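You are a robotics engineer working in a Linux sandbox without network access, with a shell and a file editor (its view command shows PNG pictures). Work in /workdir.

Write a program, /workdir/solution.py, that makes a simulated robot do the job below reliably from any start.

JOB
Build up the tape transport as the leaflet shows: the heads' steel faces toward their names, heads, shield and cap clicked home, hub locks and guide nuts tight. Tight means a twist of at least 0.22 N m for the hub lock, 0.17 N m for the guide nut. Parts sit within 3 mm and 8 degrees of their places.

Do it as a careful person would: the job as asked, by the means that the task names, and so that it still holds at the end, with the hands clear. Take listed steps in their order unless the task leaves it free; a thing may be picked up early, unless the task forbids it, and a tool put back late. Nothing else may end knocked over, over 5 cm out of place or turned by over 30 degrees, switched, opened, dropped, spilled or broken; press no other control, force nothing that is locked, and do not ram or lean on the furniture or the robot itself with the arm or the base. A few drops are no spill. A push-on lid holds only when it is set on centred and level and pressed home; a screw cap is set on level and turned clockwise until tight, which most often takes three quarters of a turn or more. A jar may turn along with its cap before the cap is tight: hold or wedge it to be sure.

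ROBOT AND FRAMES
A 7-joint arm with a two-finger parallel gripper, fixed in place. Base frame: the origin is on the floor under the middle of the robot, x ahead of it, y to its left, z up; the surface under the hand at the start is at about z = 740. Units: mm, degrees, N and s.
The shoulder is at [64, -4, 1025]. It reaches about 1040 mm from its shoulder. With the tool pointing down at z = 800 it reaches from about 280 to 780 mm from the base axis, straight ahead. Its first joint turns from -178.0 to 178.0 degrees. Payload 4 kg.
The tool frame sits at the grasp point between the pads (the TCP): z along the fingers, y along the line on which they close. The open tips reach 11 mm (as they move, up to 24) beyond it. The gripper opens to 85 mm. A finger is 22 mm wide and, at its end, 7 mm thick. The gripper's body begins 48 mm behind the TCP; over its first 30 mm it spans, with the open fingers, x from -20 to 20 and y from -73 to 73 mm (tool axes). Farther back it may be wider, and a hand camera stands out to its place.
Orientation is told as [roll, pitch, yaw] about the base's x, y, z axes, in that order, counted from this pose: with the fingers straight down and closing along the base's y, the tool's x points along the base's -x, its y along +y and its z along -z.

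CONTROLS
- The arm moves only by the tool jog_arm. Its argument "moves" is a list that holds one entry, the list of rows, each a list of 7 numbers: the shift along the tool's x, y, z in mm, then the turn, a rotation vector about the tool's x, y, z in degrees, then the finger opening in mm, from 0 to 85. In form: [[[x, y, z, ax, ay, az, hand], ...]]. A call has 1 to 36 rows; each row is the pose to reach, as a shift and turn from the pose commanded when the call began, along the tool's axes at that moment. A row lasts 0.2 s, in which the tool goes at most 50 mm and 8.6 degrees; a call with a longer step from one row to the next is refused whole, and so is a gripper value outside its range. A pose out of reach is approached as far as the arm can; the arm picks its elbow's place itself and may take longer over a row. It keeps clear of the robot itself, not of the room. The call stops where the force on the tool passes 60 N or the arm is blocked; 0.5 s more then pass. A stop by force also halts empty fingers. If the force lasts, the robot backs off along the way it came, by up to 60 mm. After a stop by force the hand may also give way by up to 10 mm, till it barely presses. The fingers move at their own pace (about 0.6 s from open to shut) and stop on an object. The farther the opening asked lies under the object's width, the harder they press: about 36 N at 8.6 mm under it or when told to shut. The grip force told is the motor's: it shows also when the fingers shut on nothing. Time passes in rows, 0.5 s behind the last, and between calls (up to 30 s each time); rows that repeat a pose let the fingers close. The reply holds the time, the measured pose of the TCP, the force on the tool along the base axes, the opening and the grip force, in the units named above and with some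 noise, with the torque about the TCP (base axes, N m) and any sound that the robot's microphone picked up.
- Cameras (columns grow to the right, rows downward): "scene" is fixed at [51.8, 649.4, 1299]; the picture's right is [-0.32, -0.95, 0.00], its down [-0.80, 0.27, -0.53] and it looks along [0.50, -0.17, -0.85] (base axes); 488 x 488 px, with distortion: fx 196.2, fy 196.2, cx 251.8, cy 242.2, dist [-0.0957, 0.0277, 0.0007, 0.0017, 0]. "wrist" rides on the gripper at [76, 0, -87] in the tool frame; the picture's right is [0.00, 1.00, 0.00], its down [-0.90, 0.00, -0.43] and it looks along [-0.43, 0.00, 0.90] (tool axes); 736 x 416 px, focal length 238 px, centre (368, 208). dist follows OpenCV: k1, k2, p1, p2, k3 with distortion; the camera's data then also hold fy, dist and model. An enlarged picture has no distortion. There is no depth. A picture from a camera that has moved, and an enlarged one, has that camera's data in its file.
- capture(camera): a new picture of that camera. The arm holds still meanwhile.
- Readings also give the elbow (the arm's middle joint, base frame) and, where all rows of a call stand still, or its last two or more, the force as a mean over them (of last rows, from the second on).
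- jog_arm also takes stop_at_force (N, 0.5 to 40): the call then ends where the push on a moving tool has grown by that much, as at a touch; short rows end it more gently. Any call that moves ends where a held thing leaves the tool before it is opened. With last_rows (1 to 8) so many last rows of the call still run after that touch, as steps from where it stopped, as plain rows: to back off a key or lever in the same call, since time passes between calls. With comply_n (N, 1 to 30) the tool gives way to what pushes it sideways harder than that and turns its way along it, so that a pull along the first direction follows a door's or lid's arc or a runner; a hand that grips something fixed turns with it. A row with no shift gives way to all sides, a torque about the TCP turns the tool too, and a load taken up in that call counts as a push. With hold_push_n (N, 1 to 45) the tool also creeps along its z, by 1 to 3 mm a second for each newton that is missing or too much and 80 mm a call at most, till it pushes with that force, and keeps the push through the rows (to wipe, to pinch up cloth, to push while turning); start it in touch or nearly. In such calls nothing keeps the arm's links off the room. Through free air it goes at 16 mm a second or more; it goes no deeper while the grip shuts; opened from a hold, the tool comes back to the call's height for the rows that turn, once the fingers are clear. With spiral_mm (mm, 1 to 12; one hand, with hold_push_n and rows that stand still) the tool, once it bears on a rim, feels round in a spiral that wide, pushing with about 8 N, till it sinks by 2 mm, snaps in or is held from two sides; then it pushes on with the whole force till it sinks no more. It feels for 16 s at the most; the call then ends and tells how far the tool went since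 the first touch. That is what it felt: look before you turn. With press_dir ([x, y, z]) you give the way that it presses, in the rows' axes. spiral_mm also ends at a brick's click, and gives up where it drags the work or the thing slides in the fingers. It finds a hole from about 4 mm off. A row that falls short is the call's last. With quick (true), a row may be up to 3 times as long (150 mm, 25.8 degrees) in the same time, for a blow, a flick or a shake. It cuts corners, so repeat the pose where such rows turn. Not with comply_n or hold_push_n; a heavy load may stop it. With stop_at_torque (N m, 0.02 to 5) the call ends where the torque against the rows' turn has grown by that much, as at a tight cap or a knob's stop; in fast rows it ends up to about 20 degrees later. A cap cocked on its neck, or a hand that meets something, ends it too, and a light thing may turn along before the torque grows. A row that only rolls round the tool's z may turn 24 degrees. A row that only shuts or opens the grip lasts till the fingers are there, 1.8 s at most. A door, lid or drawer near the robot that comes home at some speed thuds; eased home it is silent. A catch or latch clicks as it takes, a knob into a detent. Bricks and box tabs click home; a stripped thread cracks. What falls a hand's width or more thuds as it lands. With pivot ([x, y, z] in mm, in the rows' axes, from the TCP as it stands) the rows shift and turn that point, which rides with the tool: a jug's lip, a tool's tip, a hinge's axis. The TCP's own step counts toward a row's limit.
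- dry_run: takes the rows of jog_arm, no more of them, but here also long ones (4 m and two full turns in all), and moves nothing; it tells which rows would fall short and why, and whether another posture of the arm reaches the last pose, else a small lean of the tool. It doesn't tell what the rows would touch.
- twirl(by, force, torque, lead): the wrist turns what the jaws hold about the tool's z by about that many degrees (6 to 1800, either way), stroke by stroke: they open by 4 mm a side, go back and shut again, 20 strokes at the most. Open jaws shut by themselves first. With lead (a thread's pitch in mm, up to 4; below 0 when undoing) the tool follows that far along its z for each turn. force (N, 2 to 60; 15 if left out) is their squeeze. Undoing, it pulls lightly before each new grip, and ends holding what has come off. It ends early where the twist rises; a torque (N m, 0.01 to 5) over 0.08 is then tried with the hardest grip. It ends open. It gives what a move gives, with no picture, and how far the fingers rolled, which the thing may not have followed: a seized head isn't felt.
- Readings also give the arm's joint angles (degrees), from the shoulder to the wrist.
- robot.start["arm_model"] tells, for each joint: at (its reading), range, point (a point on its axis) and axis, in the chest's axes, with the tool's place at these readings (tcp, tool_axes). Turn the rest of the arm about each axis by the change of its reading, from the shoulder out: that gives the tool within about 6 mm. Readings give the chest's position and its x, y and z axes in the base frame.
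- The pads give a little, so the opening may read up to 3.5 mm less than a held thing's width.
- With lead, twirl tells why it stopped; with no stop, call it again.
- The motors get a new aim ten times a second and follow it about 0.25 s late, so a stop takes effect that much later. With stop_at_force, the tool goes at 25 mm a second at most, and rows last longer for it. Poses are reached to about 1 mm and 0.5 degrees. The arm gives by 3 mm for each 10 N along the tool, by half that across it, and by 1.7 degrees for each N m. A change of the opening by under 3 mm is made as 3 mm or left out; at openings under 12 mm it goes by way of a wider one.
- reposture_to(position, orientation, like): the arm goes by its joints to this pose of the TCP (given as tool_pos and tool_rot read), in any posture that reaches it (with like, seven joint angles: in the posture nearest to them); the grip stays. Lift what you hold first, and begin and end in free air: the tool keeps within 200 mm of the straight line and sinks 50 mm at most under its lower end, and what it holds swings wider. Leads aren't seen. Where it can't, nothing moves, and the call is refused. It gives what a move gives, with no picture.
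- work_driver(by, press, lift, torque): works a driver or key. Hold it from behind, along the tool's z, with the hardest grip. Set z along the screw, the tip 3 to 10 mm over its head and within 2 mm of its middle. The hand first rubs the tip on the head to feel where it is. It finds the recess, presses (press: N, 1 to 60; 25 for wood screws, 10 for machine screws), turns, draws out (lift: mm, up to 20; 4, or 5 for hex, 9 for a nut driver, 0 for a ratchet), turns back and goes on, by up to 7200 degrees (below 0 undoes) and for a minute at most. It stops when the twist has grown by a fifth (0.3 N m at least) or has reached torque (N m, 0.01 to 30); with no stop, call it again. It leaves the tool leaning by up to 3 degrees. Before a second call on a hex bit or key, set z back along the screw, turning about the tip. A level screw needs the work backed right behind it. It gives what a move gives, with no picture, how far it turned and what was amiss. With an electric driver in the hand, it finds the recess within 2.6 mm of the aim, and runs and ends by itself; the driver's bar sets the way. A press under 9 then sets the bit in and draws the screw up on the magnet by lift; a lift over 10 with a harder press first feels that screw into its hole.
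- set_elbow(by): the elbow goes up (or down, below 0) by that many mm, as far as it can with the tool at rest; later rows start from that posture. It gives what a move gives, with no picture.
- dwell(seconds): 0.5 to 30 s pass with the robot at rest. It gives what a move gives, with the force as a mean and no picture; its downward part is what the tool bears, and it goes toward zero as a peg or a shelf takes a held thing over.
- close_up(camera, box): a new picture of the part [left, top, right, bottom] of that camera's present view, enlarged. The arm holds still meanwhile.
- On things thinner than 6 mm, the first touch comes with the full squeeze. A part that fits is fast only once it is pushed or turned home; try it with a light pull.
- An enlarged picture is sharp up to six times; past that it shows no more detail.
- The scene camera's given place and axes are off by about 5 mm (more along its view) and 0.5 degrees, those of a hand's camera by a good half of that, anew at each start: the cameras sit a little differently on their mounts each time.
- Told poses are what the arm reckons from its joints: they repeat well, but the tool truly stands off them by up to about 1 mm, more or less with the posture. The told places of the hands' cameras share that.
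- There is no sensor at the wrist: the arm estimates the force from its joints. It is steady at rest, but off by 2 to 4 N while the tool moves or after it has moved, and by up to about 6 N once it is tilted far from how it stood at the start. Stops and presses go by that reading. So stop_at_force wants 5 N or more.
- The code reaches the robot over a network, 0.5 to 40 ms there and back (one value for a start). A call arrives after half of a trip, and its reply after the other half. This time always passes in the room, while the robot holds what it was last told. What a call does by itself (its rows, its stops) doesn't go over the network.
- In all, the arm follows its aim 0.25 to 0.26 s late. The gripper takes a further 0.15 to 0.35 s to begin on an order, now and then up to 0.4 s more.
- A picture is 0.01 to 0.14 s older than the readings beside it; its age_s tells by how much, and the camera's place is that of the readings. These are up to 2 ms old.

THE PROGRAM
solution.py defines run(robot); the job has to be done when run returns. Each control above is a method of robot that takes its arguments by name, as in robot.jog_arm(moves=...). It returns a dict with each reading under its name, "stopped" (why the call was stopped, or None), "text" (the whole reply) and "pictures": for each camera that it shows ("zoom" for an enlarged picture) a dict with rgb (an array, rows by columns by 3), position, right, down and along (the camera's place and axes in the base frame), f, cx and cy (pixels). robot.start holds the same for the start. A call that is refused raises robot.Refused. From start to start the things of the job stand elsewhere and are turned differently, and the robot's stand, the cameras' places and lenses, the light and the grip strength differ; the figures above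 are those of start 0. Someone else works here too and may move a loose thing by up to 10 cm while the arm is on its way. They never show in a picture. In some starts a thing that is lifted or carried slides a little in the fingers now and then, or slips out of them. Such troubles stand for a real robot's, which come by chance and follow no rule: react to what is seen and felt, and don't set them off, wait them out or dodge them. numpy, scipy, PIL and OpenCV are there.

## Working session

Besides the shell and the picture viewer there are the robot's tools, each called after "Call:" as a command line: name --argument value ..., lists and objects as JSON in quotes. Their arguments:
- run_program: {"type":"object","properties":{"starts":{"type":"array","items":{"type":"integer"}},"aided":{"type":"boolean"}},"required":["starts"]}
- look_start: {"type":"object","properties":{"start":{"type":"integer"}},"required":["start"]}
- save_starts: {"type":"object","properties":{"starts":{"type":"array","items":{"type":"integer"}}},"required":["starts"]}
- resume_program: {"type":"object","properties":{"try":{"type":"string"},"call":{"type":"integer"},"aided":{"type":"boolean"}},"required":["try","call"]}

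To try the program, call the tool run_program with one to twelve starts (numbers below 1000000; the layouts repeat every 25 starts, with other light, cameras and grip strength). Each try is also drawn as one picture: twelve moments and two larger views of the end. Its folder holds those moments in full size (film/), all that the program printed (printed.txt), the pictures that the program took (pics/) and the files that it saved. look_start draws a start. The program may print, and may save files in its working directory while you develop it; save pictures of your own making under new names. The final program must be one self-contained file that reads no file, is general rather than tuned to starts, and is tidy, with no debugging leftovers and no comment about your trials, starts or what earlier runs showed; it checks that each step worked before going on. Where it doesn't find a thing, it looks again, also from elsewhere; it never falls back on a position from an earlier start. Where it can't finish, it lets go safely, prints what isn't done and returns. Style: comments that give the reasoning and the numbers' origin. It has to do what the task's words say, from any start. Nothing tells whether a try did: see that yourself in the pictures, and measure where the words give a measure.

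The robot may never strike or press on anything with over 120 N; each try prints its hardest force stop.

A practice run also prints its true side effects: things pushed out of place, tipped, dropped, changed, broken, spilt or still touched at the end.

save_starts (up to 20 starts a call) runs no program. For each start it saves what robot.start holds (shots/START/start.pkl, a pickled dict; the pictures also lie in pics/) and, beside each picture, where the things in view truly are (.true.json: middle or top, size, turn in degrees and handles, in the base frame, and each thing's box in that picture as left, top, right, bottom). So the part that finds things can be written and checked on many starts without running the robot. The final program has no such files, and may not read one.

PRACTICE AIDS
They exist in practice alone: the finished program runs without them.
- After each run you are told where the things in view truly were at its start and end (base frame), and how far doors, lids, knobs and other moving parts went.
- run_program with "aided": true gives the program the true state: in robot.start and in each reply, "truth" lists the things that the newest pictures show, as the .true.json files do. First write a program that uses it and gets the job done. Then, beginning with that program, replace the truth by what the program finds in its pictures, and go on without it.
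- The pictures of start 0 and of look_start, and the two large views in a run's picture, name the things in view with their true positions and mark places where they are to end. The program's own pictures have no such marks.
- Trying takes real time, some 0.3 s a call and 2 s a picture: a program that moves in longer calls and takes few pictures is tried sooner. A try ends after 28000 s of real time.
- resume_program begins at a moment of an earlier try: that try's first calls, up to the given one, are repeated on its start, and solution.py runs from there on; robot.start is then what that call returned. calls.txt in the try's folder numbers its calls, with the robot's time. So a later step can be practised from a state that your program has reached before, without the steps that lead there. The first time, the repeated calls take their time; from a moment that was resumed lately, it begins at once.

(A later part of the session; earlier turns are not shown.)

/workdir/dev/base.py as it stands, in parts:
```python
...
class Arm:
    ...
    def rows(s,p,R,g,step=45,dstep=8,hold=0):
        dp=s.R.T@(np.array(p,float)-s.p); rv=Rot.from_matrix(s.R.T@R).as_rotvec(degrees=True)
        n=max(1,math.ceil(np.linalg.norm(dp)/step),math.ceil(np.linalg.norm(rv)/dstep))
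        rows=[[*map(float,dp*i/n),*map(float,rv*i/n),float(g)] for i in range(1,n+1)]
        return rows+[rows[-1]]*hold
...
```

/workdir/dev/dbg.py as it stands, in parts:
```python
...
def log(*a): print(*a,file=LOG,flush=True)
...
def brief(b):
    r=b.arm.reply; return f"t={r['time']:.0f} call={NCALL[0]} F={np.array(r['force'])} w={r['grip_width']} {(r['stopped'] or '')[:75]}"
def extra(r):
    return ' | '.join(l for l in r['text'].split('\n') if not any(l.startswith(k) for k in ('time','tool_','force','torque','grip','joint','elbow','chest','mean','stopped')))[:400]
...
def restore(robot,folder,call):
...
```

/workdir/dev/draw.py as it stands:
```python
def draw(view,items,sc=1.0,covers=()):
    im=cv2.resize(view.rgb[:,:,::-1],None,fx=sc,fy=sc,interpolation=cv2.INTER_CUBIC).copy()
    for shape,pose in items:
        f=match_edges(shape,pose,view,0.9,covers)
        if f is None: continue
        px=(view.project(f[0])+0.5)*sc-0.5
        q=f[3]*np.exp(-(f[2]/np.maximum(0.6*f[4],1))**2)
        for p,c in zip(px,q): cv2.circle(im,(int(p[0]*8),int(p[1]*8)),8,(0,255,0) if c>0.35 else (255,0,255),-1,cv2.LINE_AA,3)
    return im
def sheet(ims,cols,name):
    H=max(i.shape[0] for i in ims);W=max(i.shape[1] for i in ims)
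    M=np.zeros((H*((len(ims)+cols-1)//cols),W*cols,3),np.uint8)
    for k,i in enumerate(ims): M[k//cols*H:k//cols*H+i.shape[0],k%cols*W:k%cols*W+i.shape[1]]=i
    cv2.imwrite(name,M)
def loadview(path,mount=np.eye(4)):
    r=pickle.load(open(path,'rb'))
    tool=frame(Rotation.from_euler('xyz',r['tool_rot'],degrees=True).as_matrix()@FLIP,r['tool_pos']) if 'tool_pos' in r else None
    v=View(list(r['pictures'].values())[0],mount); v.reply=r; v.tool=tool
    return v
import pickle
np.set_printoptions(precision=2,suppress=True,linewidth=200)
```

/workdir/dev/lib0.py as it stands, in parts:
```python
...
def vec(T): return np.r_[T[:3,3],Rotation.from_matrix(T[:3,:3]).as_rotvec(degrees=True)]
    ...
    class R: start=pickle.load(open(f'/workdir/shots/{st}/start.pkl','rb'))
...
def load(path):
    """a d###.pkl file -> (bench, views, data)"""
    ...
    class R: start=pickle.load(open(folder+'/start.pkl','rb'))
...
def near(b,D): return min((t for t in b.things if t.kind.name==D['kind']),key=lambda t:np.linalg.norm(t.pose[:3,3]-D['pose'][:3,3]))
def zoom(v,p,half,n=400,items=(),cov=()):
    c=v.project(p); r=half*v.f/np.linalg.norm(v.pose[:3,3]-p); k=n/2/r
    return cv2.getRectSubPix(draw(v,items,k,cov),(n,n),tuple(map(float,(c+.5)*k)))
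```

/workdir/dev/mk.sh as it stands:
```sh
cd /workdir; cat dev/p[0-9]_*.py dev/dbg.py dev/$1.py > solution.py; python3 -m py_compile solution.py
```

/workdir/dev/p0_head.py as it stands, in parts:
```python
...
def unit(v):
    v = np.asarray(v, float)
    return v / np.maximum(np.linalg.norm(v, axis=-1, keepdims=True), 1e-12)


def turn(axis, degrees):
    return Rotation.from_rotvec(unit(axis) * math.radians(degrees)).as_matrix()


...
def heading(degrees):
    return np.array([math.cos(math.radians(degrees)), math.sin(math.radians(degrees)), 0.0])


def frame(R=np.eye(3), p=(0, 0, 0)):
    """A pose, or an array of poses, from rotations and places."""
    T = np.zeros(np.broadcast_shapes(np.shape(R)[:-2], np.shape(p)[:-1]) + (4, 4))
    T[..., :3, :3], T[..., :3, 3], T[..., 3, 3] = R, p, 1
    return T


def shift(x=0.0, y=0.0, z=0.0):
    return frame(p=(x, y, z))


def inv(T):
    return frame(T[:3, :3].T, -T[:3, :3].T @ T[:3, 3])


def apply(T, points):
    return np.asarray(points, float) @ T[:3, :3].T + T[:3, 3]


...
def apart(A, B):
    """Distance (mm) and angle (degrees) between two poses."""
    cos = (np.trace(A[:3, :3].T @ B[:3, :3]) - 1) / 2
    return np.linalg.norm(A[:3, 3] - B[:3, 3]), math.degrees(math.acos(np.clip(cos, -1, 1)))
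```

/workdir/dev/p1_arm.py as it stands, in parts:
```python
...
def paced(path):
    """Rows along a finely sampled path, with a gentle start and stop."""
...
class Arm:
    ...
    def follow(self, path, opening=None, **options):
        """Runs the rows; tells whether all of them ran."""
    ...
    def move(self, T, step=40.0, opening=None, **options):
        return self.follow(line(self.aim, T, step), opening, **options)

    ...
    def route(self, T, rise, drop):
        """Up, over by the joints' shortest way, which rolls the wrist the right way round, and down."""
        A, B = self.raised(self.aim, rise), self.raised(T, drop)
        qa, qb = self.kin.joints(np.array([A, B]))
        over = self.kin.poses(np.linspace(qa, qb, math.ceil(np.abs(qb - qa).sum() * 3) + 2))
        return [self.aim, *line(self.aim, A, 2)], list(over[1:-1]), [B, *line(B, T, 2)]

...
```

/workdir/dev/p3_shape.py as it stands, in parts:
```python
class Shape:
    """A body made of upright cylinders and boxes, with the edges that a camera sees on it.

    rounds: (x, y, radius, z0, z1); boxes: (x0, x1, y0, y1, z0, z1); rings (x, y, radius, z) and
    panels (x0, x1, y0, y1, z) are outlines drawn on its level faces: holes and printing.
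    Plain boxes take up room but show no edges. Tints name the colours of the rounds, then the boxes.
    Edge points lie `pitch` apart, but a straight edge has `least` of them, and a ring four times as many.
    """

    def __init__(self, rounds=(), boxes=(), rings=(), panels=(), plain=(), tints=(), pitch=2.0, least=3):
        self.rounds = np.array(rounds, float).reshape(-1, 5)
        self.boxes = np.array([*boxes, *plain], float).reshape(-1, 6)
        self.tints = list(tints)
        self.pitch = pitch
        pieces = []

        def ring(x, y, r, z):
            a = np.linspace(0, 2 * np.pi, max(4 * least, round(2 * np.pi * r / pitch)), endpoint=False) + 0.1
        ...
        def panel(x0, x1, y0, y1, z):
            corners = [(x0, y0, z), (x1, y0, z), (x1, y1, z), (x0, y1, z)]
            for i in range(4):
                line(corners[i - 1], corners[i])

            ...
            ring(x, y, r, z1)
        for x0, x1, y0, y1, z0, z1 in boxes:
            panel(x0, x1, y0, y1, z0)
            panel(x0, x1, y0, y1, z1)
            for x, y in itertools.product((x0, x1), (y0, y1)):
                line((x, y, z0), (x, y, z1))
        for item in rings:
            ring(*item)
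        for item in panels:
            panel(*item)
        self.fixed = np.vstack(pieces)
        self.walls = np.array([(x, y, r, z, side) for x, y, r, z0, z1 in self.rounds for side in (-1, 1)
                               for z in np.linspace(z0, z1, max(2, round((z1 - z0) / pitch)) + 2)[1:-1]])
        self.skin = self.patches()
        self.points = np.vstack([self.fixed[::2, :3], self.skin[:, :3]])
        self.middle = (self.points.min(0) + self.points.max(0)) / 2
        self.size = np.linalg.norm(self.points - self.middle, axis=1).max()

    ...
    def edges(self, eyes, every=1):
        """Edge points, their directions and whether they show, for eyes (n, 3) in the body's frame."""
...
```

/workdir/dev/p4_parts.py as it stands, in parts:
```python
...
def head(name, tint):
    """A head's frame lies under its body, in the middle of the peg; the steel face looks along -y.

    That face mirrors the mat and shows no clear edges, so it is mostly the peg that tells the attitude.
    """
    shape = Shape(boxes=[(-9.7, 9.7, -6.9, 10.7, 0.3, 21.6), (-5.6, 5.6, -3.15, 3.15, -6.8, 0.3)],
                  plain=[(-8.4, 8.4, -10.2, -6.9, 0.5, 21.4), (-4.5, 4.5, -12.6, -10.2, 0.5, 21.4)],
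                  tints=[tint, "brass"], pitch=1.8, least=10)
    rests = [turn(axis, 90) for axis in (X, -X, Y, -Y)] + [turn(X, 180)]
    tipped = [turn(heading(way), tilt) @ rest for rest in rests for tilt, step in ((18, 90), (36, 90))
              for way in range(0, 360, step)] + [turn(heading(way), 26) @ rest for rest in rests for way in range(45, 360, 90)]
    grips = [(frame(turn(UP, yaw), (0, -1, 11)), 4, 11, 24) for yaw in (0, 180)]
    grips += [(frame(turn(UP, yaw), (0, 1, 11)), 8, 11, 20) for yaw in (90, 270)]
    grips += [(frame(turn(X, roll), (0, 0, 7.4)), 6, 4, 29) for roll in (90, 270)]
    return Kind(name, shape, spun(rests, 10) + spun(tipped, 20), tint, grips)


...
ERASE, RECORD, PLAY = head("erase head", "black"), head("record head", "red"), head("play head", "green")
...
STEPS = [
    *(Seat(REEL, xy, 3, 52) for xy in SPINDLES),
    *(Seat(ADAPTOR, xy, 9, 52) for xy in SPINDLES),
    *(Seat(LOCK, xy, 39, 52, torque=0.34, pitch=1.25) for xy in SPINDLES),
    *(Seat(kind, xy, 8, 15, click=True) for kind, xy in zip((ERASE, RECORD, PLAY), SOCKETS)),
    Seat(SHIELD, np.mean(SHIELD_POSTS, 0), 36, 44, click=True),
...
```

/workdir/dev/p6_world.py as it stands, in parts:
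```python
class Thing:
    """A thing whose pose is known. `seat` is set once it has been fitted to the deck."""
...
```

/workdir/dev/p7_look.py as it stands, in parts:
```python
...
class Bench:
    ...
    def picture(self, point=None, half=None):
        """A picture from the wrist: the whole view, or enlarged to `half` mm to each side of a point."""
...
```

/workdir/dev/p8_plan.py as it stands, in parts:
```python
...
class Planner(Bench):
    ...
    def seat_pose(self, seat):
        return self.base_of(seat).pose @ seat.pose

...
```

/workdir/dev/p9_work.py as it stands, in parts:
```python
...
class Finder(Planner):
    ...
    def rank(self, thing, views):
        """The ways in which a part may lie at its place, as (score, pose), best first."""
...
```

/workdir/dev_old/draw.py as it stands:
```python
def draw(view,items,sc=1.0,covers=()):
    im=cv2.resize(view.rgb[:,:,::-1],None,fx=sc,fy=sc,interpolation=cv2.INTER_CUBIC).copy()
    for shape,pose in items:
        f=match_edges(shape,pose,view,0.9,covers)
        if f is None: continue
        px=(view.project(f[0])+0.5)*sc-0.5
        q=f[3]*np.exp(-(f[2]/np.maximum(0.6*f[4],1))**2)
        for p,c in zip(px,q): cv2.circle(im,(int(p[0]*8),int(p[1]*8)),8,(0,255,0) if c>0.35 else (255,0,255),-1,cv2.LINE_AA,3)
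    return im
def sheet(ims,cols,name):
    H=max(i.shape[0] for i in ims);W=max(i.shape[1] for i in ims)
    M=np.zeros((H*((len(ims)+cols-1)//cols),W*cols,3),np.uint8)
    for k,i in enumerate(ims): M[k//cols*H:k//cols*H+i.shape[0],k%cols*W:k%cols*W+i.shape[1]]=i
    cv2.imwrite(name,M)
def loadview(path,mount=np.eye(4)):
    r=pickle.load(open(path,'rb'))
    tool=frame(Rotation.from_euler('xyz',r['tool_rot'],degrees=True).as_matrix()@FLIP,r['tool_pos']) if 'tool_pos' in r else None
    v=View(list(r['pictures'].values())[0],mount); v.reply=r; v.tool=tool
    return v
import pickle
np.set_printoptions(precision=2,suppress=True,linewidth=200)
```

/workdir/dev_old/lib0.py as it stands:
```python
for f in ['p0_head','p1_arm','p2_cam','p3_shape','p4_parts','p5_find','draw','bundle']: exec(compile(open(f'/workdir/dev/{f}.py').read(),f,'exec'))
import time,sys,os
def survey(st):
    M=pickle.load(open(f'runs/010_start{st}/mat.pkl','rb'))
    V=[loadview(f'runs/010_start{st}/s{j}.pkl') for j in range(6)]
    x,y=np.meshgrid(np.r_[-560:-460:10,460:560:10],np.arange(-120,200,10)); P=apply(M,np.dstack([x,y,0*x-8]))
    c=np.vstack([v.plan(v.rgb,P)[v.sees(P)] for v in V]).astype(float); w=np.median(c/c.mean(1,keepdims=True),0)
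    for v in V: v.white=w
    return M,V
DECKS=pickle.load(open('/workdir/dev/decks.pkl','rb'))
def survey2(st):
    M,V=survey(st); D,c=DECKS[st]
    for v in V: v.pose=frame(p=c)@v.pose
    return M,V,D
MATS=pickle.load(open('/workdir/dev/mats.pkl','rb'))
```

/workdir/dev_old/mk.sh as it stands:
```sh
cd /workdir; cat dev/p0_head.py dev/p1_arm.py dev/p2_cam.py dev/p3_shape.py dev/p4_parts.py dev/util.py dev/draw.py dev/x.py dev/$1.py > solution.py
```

```bash
cd /workdir; d=$(ls -d runs/* | tail -1); echo $d; cat $d/log.txt | cut -c1-180
```

```text
runs/028_start13
  review play head 0.71 0.67 [-0.17  0.59  1.27]
erase head inspect 2 0.50 rival 0.34 (was 0.39) [250.15 526.13 757.9 ] moved [ 0.15  0.15 -0.95] up [ 1. -0. -0.] d001_inspect t=537 call=179 F=[-0.9 -0.4  0.7] w=85.2 
  plan c=7.4 lean 45/45 t=24 open=39 to deck hold [  7.78  -1.    30.95 166.3   -0.   -68.88]
  last 0.29 [0.02 0.19 0.  ] d002_last
  down [-0.08  0.14  0.1  -0.45  0.17 -0.07] t=555 call=185 F=[ 0.2  0.8 -1. ] w=39.6 
  grip 24 t=556 call=186 F=[ 0.1  1.2 -0.8] w=23.5 
SETBACK the hand met something on its way t=563 call=188 F=[-0.2  1.9 -2.7] w=14.4 stopped in row 26: the held thing left the tool; the commanded pose is now  heard: thud
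erase head inspect 2 0.41 rival 0.39 (was 0.48) [444.57 409.3  798.78] moved [-2.04 -0.61  0.5 ] up [-0.    0.87  0.49] d003_inspect t=589 call=201 F=[0.9 0.4 0.3] w=85.2 
erase head inspect 4 0.35 rival 0.34 (was 0.48) [445.05 410.06 798.62] moved [-1.64  0.1   0.53] up [-0.    0.86  0.52] d004_inspect t=603 call=207 F=[-0.5  1.4 -1.2] w=85.2 
erase head inspect 6 0.34 rival 0.31 (was 0.48) [457.46 410.28 806.68] moved [ 1.06 -3.31  5.36] up [0.96 0.29 0.01] d005_inspect t=626 call=215 F=[ 1.8  3.4 -1.2] w=85.2 
  plan c=11.2 lean 10/8 t=29 open=44 to mat hold [  0.     7.4   21.07  65.57  74.77 -74.77]
  last 0.37 [-0.39 -0.76  0.  ] d006_last
  down [ 0.09 -0.04  0.11  0.03  0.1   0.28] t=646 call=219 F=[-0.5  0.7  1.2] w=43.9 
  grip 29 t=648 call=220 F=[0.  0.6 1.1] w=20.4 stopped in row 1: the held thing left the tool; the commanded pose is now t
SETBACK the erase head did not lie right between the fingers t=649 call=221 F=[-0.1  0.6  1.1] w=44.4  
erase head inspect 2 0.40 rival 0.35 (was 0.34) [447.24 404.87 804.06] moved [-0.76 -2.46  1.89] up [ 0.   -0.89  0.46] d007_inspect t=659 call=228 F=[-0.9  1.1 -0.8] w=84.7 
erase head inspect 4 0.41 rival 0.38 (was 0.34) [448.27 404.63 803.35] moved [ 2.02 -2.89 -0.16] up [-0.92  0.    0.4 ] d008_inspect t=674 call=234 F=[ 0.7  1.2 -1.1] w=84.7 
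erase head inspect 6 0.33 rival 0.29 (was 0.34) [449.1  408.23 798.43] moved [ 1.52  1.41 -4.84] up [-0.    0.84  0.54] d009_inspect t=691 call=240 F=[ 2.   3.1 -1.7] w=84.7 
SETBACK the erase head is not where it was t=691 call=240 F=[ 2.   3.1 -1.7] w=84.7  
erase head inspect 2 0.39 rival 0.37 (was 0.38) [446.76 404.71 803.85] moved [-2.12 -6.21  6.87] up [ 0.   -0.89  0.46] d010_inspect t=724 call=249 F=[-0.4  1.4  0.7] w=84.7 
erase head inspect 4 0.34 rival 0.34 (was 0.38) [447.91 405.79 801.71] moved [-1.34 -5.29  5.14] up [-0.   -0.85  0.52] d011_inspect t=736 call=253 F=[0.6 1.6 0.5] w=84.7 
erase head inspect 6 0.31 rival 0.31 (was 0.38) [449.95 407.16 798.62] moved [ 0.71 -2.81  0.36] up [0.   0.86 0.51] d012_inspect t=752 call=259 F=[ 1.4  2.5 -0.2] w=84.7 
SETBACK the erase head is not where it was t=752 call=259 F=[ 1.4  2.5 -0.2] w=84.7  
```

```bash
cd /workdir; cat > dev/t2.py <<'E'
exec(open('dev/lib0.py').read())
b,V,D=load('runs/028_start13/d005_inspect.pkl'); ims=[zoom(v,apply(D['pose'],(0,0,8)),36,360,[(ERASE.shape,D['pose'])]) for v in V]
b,V,D=load('runs/028_start13/d009_inspect.pkl'); ims+=[zoom(v,apply(D['pose'],(0,0,8)),36,360,[(ERASE.shape,D['pose'])]) for v in V[:2]]
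sheet(ims,4,'view/a.png')
E
python3 dev/t2.py
```

```text
(no output)
```

View /workdir/view/a.png

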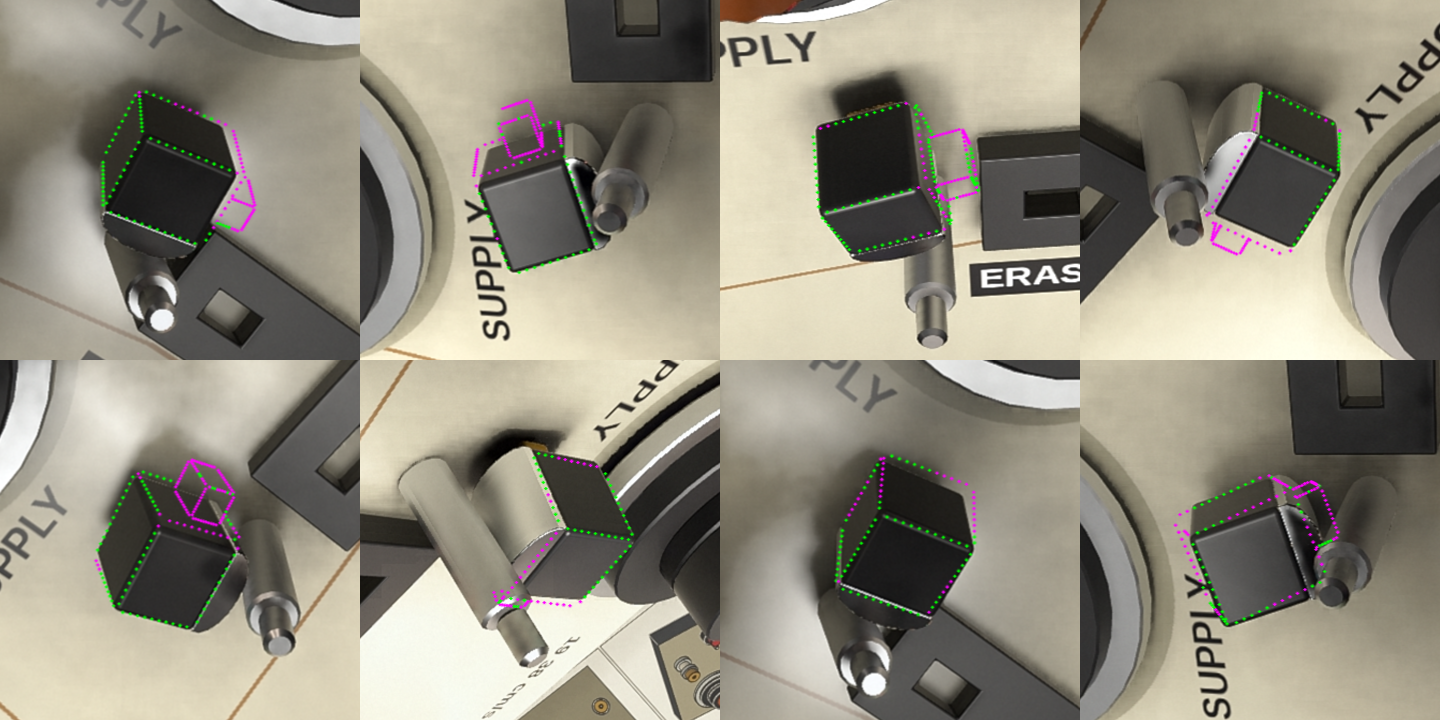

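```bash
cd /workdir; cat > dev/e7.py <<'E'
def revive(robot,folder,name,call):
    S=pickle.load(open(f'/workdir/runs/{folder}/{name}.pkl','rb'))['state']; S['aim']=None
    pickle.dump(S,open(f'/workdir/runs/{folder}/state{call}.pkl','wb')); b=restore(robot,folder,call); return b
def run(robot):
    b=revive(robot,'028_start13','d002_last',186); a=b.arm; a.opening=15
    th=[t for t in b.things if t.kind is ERASE][0]; b.held,b.hold=th,inv(a.pose)@th.pose
    ims=[]
    def pic(t):
        v=b.picture(apply(a.pose,(0,0,22)),30); ims.append(v.rgb[:,:,::-1].copy()); cv2.putText(ims[-1],f'{t} w={a.width}',(5,20),0,0.7,(0,255,255),2); log(t,brief(b),a.reply['gripper_force'],extra(a.reply))
    a.move(shift(z=25)@a.aim,6); pic('lift')
    T=shift(z=19)@b.seat_pose(STEPS[6])@inv(b.hold)
    up,over,down=a.route(T,70,70); rows=paced(up+over+down); log(len(rows))
    for part in np.array_split(np.array(rows),6):
        a.follow(list(part)); pic('go')
        if a.width<18: break
    else:
        a.follow(rows[::-1]); pic('back'); a.follow(rows); pic('forth')
    while len(ims)<9: ims.append(0*ims[0])
    cv2.imwrite('/workdir/view/a.png',cv2.resize(np.vstack([np.hstack(ims[i:i+3]) for i in range(0,9,3)]),None,fx=.6,fy=.6))
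E
sh dev/mk.sh e7
```

```text
(no output)
```

Call:
resume_program --try "runs/028_start13" --call 186

```text
start 13: the program ran to its end; ended at 579 s after 18 calls; force stops 0; side effects: tr erase is still touched; picture: runs/029_start13/film.png
truly, at the start (base frame, mm): transport deck middle [520.0, 366.0, 794.0], turned -42.0 degrees; reel table middle [382.0, 587.0, 758.0], turned -45.0 degrees; hub adaptor middle [308.0, 688.0, 763.0], turned -102.0 degrees; guide flange middle [307.0, 467.0, 752.0], turned -150.0 degrees; guide flange middle [272.0, 579.0, 752.0], turned -71.0 degrees; guide sleeve middle [133.0, 598.0, 756.0], turned 152.0 degrees; reel table middle [794.0, 265.0, 758.0], turned 43.0 degrees; hub adaptor middle [825.0, 144.0, 763.0], turned -45.0 degrees; guide flange middle [657.0, 127.0, 752.0], turned -174.0 degrees; guide flange middle [914.0, 63.0, 744.0], turned 56.0 degrees; guide sleeve middle [891.0, 178.0, 752.0], turned 137.0 degrees; pinch roller middle [761.0, -24.0, 755.0], turned -178.0 degrees; hub lock middle [113.0, 553.0, 756.0], turned -58.0 degrees; guide nut middle [199.0, 647.0, 754.0], turned -165.0 degrees; hub lock middle [736.0, 177.0, 756.0], turned -15.0 degrees; guide nut middle [822.0, -40.0, 746.0], turned -16.0 degrees
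truly, at the end (base frame, mm): transport deck middle [520.0, 366.0, 794.0], turned -42.0 degrees; reel table middle [491.0, 482.0, 801.0], turned -57.0 degrees; hub adaptor middle [491.0, 482.0, 812.0], turned -129.0 degrees; guide flange middle [307.0, 467.0, 752.0], turned -150.0 degrees; guide flange middle [272.0, 579.0, 752.0], turned -71.0 degrees; guide sleeve middle [133.0, 598.0, 756.0], turned 152.0 degrees; reel table middle [639.0, 348.0, 801.0], turned 46.0 degrees; hub adaptor middle [639.0, 348.0, 812.0], turned -28.0 degrees; guide flange middle [657.0, 127.0, 752.0], turned -174.0 degrees; pinch roller middle [761.0, -24.0, 754.0], turned -179.0 degrees; hub lock middle [490.0, 482.0, 835.0], turned -112.0 degrees; guide nut middle [199.0, 647.0, 754.0], turned -165.0 degrees; hub lock middle [639.0, 348.0, 835.0], turned -8.0 degrees; black erase head middle [461.0, 383.0, 821.0], turned -43.0 degrees; red record head middle [228.0, 355.0, 752.0], turned -149.0 degrees; green play head middle [208.0, 510.0, 758.0], turned 151.0 degrees
```

```bash
cd /workdir; d=$(ls -d runs/* | tail -1); echo $d; cat $d/log.txt | cut -c1-200
```

```text
runs/029_start13
lift t=557 call=188 F=[ 0.3  1.5 -4.9] w=23.5  25.9 
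29
go t=559 call=190 F=[-0.7  1.4 -3.1] w=23.5  25.9 
go t=560 call=192 F=[ 1.7  2.1 -2.9] w=23.5  25.8 
go t=562 call=194 F=[ 1.1  2.1 -1.2] w=23.5  25.4 
go t=564 call=196 F=[-0.7  2.3 -2.6] w=23.5  25.7 
go t=565 call=198 F=[ 0.4  2.7 -1.9] w=23.5  26.1 
go t=566 call=200 F=[ 0.7  1.5 -1.2] w=23.5  25.9 
back t=573 call=202 F=[ 1.7  1.6 -2. ] w=23.5  25.3 
forth t=579 call=204 F=[ 0.2  0.1 -1.4] w=23.5  25.5 
```

View /workdir/view/a.png

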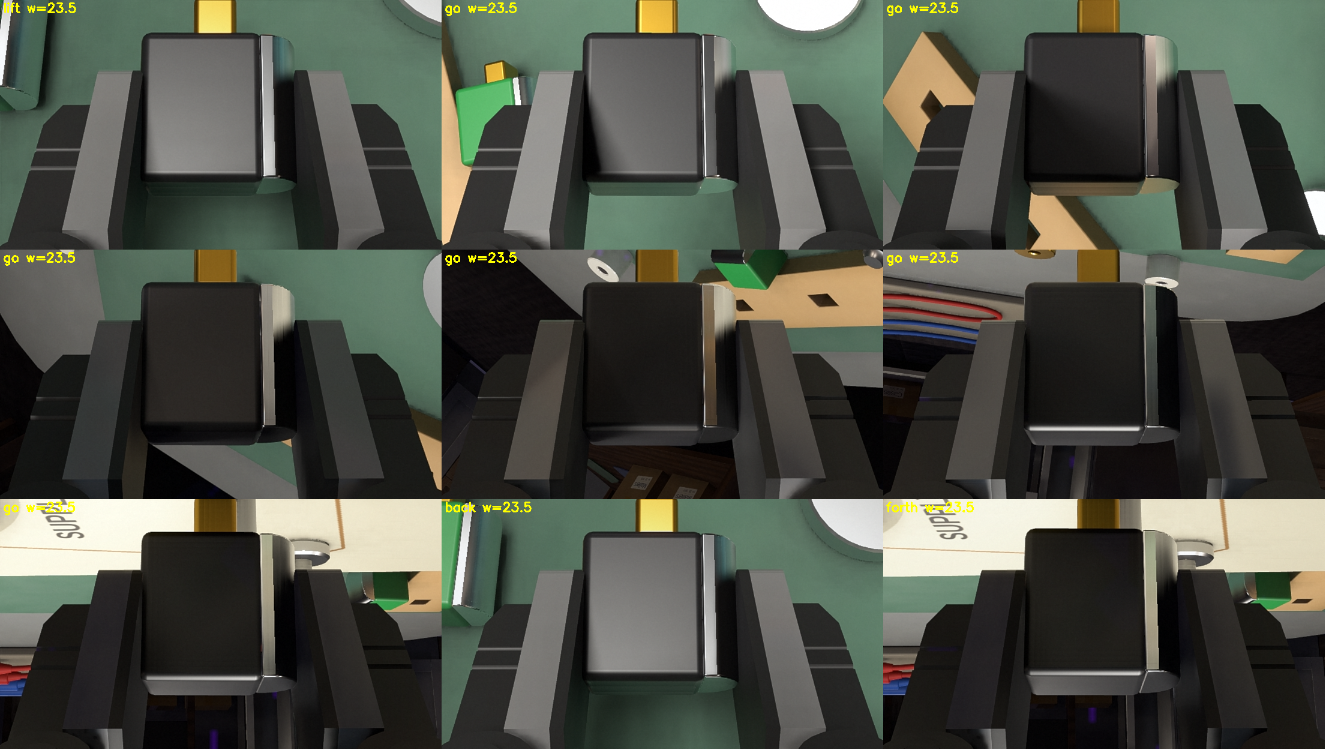

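```bash
cd /workdir; python3 - <<'E'
p='/workdir/dev/p3_shape.py'; s=open(p).read()
s=s.replace("panels=(), plain=(), tints=()","panels=(), curves=(), plain=(), tints=()")
s=s.replace('''        for item in panels:
            panel(*item)
''','''        for item in panels:
            panel(*item)
        pieces += [np.c_[curve, unit(np.gradient(curve, axis=0))] for curve in curves]
''').replace("holes and printing.\n","holes and printing; curves are\n    rows of points on other edges.\n")
open(p,'w').write(s)
p='/workdir/dev/p4_parts.py'; s=open(p).read()
s=s.replace('''    shape = Shape(boxes=[(-9.7, 9.7, -6.9, 10.7, 0.3, 21.6), (-5.6, 5.6, -3.15, 3.15, -6.8, 0.3)],
''','''    shape = Shape(boxes=[(-9.7, 9.7, -6.9, 10.7, 0.3, 21.6), (-5.6, 5.6, -3.15, 3.15, -6.8, 0.3)],
                  curves=[[heading(a) * (9.8, -5.8, 0) + (0, -7, z) for a in range(12, 180, 12)] for z in (0.3, 21.6)],
''')
s=s.replace("+ [turn(X, 180)]\n","+ [turn(X, 180), np.eye(3)]\n")
open(p,'w').write(s)
E
cat > dev/thead.py <<'E'
exec(open('dev/lib0.py').read())
import copy
class G(Fitter):
    def __init__(s,z): s.z=z; s.things=[]; s.held=s.mat=None
    def ground(s,P): return np.concatenate([P[...,:2],0*P[...,:1]+s.z],-1)
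def show(R,T):
    good=[s for s,p in R if apart(p,T)[1]<20]; bad=[(s,round(apart(p,T)[1])) for s,p in R if apart(p,T)[1]>=20]
    return f'{max(good,default=0):.2f}/{max(bad)[0]:.2f}({max(bad)[1]:3d})'
def variant(kind,arcs):
    k=copy.copy(kind); k.shape=copy.copy(kind.shape)
    if not arcs: k.shape.fixed=k.shape.fixed[:-28]
    return k
if __name__=='__main__':
  mount=pickle.load(open('dev/mount3.pkl','rb')); mount=mount if isinstance(mount,np.ndarray) else [m for m in mount if np.shape(m)==(4,4)][-1]
  T=load('runs/025_start13/d010_inspect.pkl')[2]['pose']; cases=[]
  for f in ('runs/025_start13/d010_inspect.pkl','runs/027_start13/d001_inspect.pkl','runs/028_start13/d001_inspect.pkl'):
    b,V,D=load(f); t=near(b,D); b.things.remove(t); cases.append((f[5:8],b,ERASE,V,T))
  b,V,D=load('runs/028_start13/d005_inspect.pkl'); t=near(b,D); R=b.rank(t,V); T=R[0][1]; print(R[0][0],vec(T),T[2,:3],apply(T,ERASE.shape.middle)); b.things.remove(t)
  sheet([zoom(v,apply(T,(0,0,8)),30,300,[(ERASE.shape,T)]) for v in V],6,'view/a.png')
  for ij in ((0,1),(2,3),(4,5),(0,1,2,3),range(6)): cases.append(('lean'+str(ij),b,ERASE,[V[i] for i in ij],T))
  for nm,kind in (('erase',ERASE),('play',PLAY)):
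    V=[loadview(f'runs/011_start3/{nm}{i}.pkl',mount) for i in range(6)]; T=pickle.load(open(f'/tmp/{nm}.pkl','rb'))
    for ij in ((0,1),(0,3),(1,4),(3,4),(0,1,3,4)): cases.append((nm+str(ij),G(748),kind,[V[i] for i in ij],T))
  for tag,b,kind,V,T in cases[int(sys.argv[1])::2]:
    print(f'{tag:18}',*[show(b.rank(Thing(variant(kind,arcs),shift(3,3,0)@T@frame(turn(X,40))),V),T) for arcs in (0,1)],sep='   ')
E
time (python3 dev/thead.py 0 > /tmp/a & python3 dev/thead.py 1 > /tmp/b; wait); cat /tmp/a /tmp/b | sort
```

```text
0.7186938748521096 [447.99 417.69 795.85  12.72  -3.15 -29.55] [-0.    0.22  0.97] [446.69 415.36 802.83]
0.7186938748521096 [447.99 417.69 795.85  12.72  -3.15 -29.55] [-0.    0.22  0.97] [446.69 415.36 802.83]
025                  0.53/0.47( 90)   0.51/0.40( 90)
027                  0.52/0.49( 90)   0.51/0.43( 31)
028                  0.51/0.38( 93)   0.50/0.34( 93)
erase(0, 1)          0.51/0.47( 88)   0.51/0.42( 89)
erase(0, 1, 3, 4)    0.47/0.36( 89)   0.45/0.31( 89)
erase(0, 3)          0.33/0.28( 76)   0.32/0.26( 81)
erase(1, 4)          0.60/0.49( 89)   0.58/0.43( 89)
erase(3, 4)          0.43/0.32(175)   0.40/0.29(175)
lean(0, 1)           0.76/0.70(178)   0.76/0.57(180)
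lean(0, 1, 2, 3)     0.76/0.64(180)   0.76/0.55(180)
lean(2, 3)           0.80/0.66(180)   0.80/0.50(179)
lean(4, 5)           0.68/0.44(179)   0.67/0.35(180)
leanrange(0, 6)      0.72/0.59(179)   0.72/0.48(180)
play(0, 1)           0.55/0.41( 89)   0.54/0.37( 89)
play(0, 1, 3, 4)     0.52/0.40(178)   0.49/0.38(178)
play(0, 3)           0.56/0.52( 92)   0.52/0.41(180)
play(1, 4)           0.57/0.45(178)   0.53/0.43(178)
play(3, 4)           0.59/0.48(178)   0.56/0.45(178)
real	0m56.598s
user	1m45.474s
sys	0m2.898s
```

View /workdir/view/a.png

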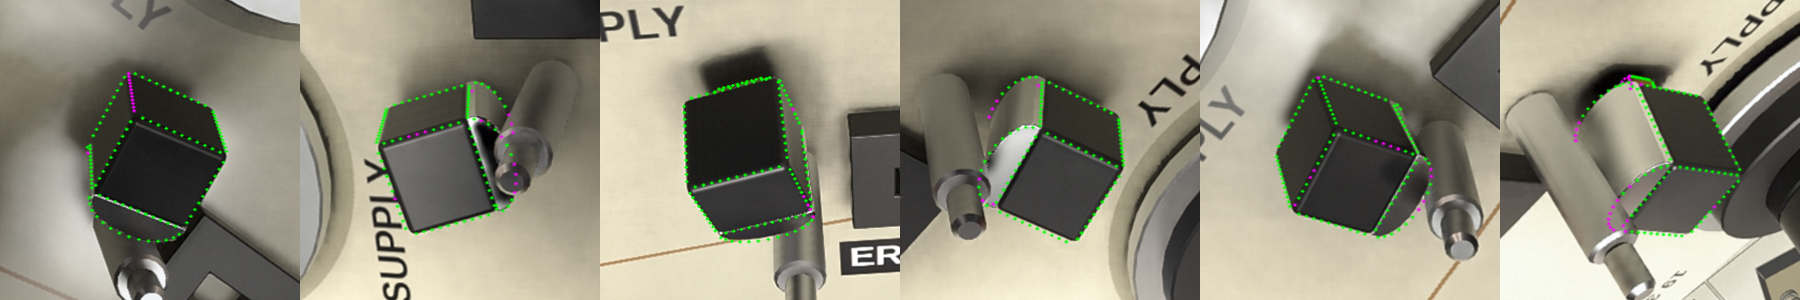

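```bash
cd /workdir; sh dev/mk.sh e6
```

```text
(no output)
```

Call:
resume_program --try "runs/025_start13" --call 175

```text
start 13: the program ran to its end; ended at 1581 s after 388 calls; force stops 0; side effects: none; picture: runs/030_start13/film.png
truly, at the start (base frame, mm): transport deck middle [520.0, 366.0, 794.0], turned -42.0 degrees; reel table middle [382.0, 587.0, 758.0], turned -45.0 degrees; hub adaptor middle [308.0, 688.0, 763.0], turned -102.0 degrees; guide flange middle [307.0, 467.0, 752.0], turned -150.0 degrees; guide flange middle [272.0, 579.0, 752.0], turned -71.0 degrees; guide sleeve middle [133.0, 598.0, 756.0], turned 152.0 degrees; reel table middle [794.0, 265.0, 758.0], turned 43.0 degrees; hub adaptor middle [825.0, 144.0, 763.0], turned -45.0 degrees; guide flange middle [657.0, 127.0, 752.0], turned -174.0 degrees; guide flange middle [914.0, 63.0, 744.0], turned 56.0 degrees; guide sleeve middle [891.0, 178.0, 752.0], turned 137.0 degrees; pinch roller middle [761.0, -24.0, 755.0], turned -178.0 degrees; hub lock middle [113.0, 553.0, 756.0], turned -58.0 degrees; guide nut middle [199.0, 647.0, 754.0], turned -165.0 degrees; hub lock middle [736.0, 177.0, 756.0], turned -15.0 degrees; guide nut middle [822.0, -40.0, 746.0], turned -16.0 degrees
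truly, at the end (base frame, mm): transport deck middle [521.0, 366.0, 794.0], turned -42.0 degrees; reel table middle [491.0, 482.0, 801.0], turned -57.0 degrees; hub adaptor middle [491.0, 482.0, 812.0], turned -129.0 degrees; guide flange middle [378.0, 428.0, 796.0], turned 153.0 degrees; reel table middle [639.0, 348.0, 801.0], turned 46.0 degrees; hub adaptor middle [639.0, 348.0, 812.0], turned -28.0 degrees; guide flange middle [598.0, 230.0, 796.0], turned -171.0 degrees; guide flange middle [598.0, 230.0, 820.0], turned 105.0 degrees; guide sleeve middle [598.0, 230.0, 808.0], turned 141.0 degrees; pinch roller middle [519.0, 242.0, 801.0], turned -76.0 degrees; hub lock middle [491.0, 482.0, 835.0], turned -111.0 degrees; guide nut middle [377.0, 428.0, 830.0], turned 151.0 degrees; hub lock middle [639.0, 348.0, 835.0], turned -8.0 degrees; guide nut middle [597.0, 230.0, 830.0], turned -29.0 degrees; red record head middle [493.0, 350.0, 803.0], turned -43.0 degrees; green play head middle [524.0, 322.0, 803.0], turned -42.0 degrees
```

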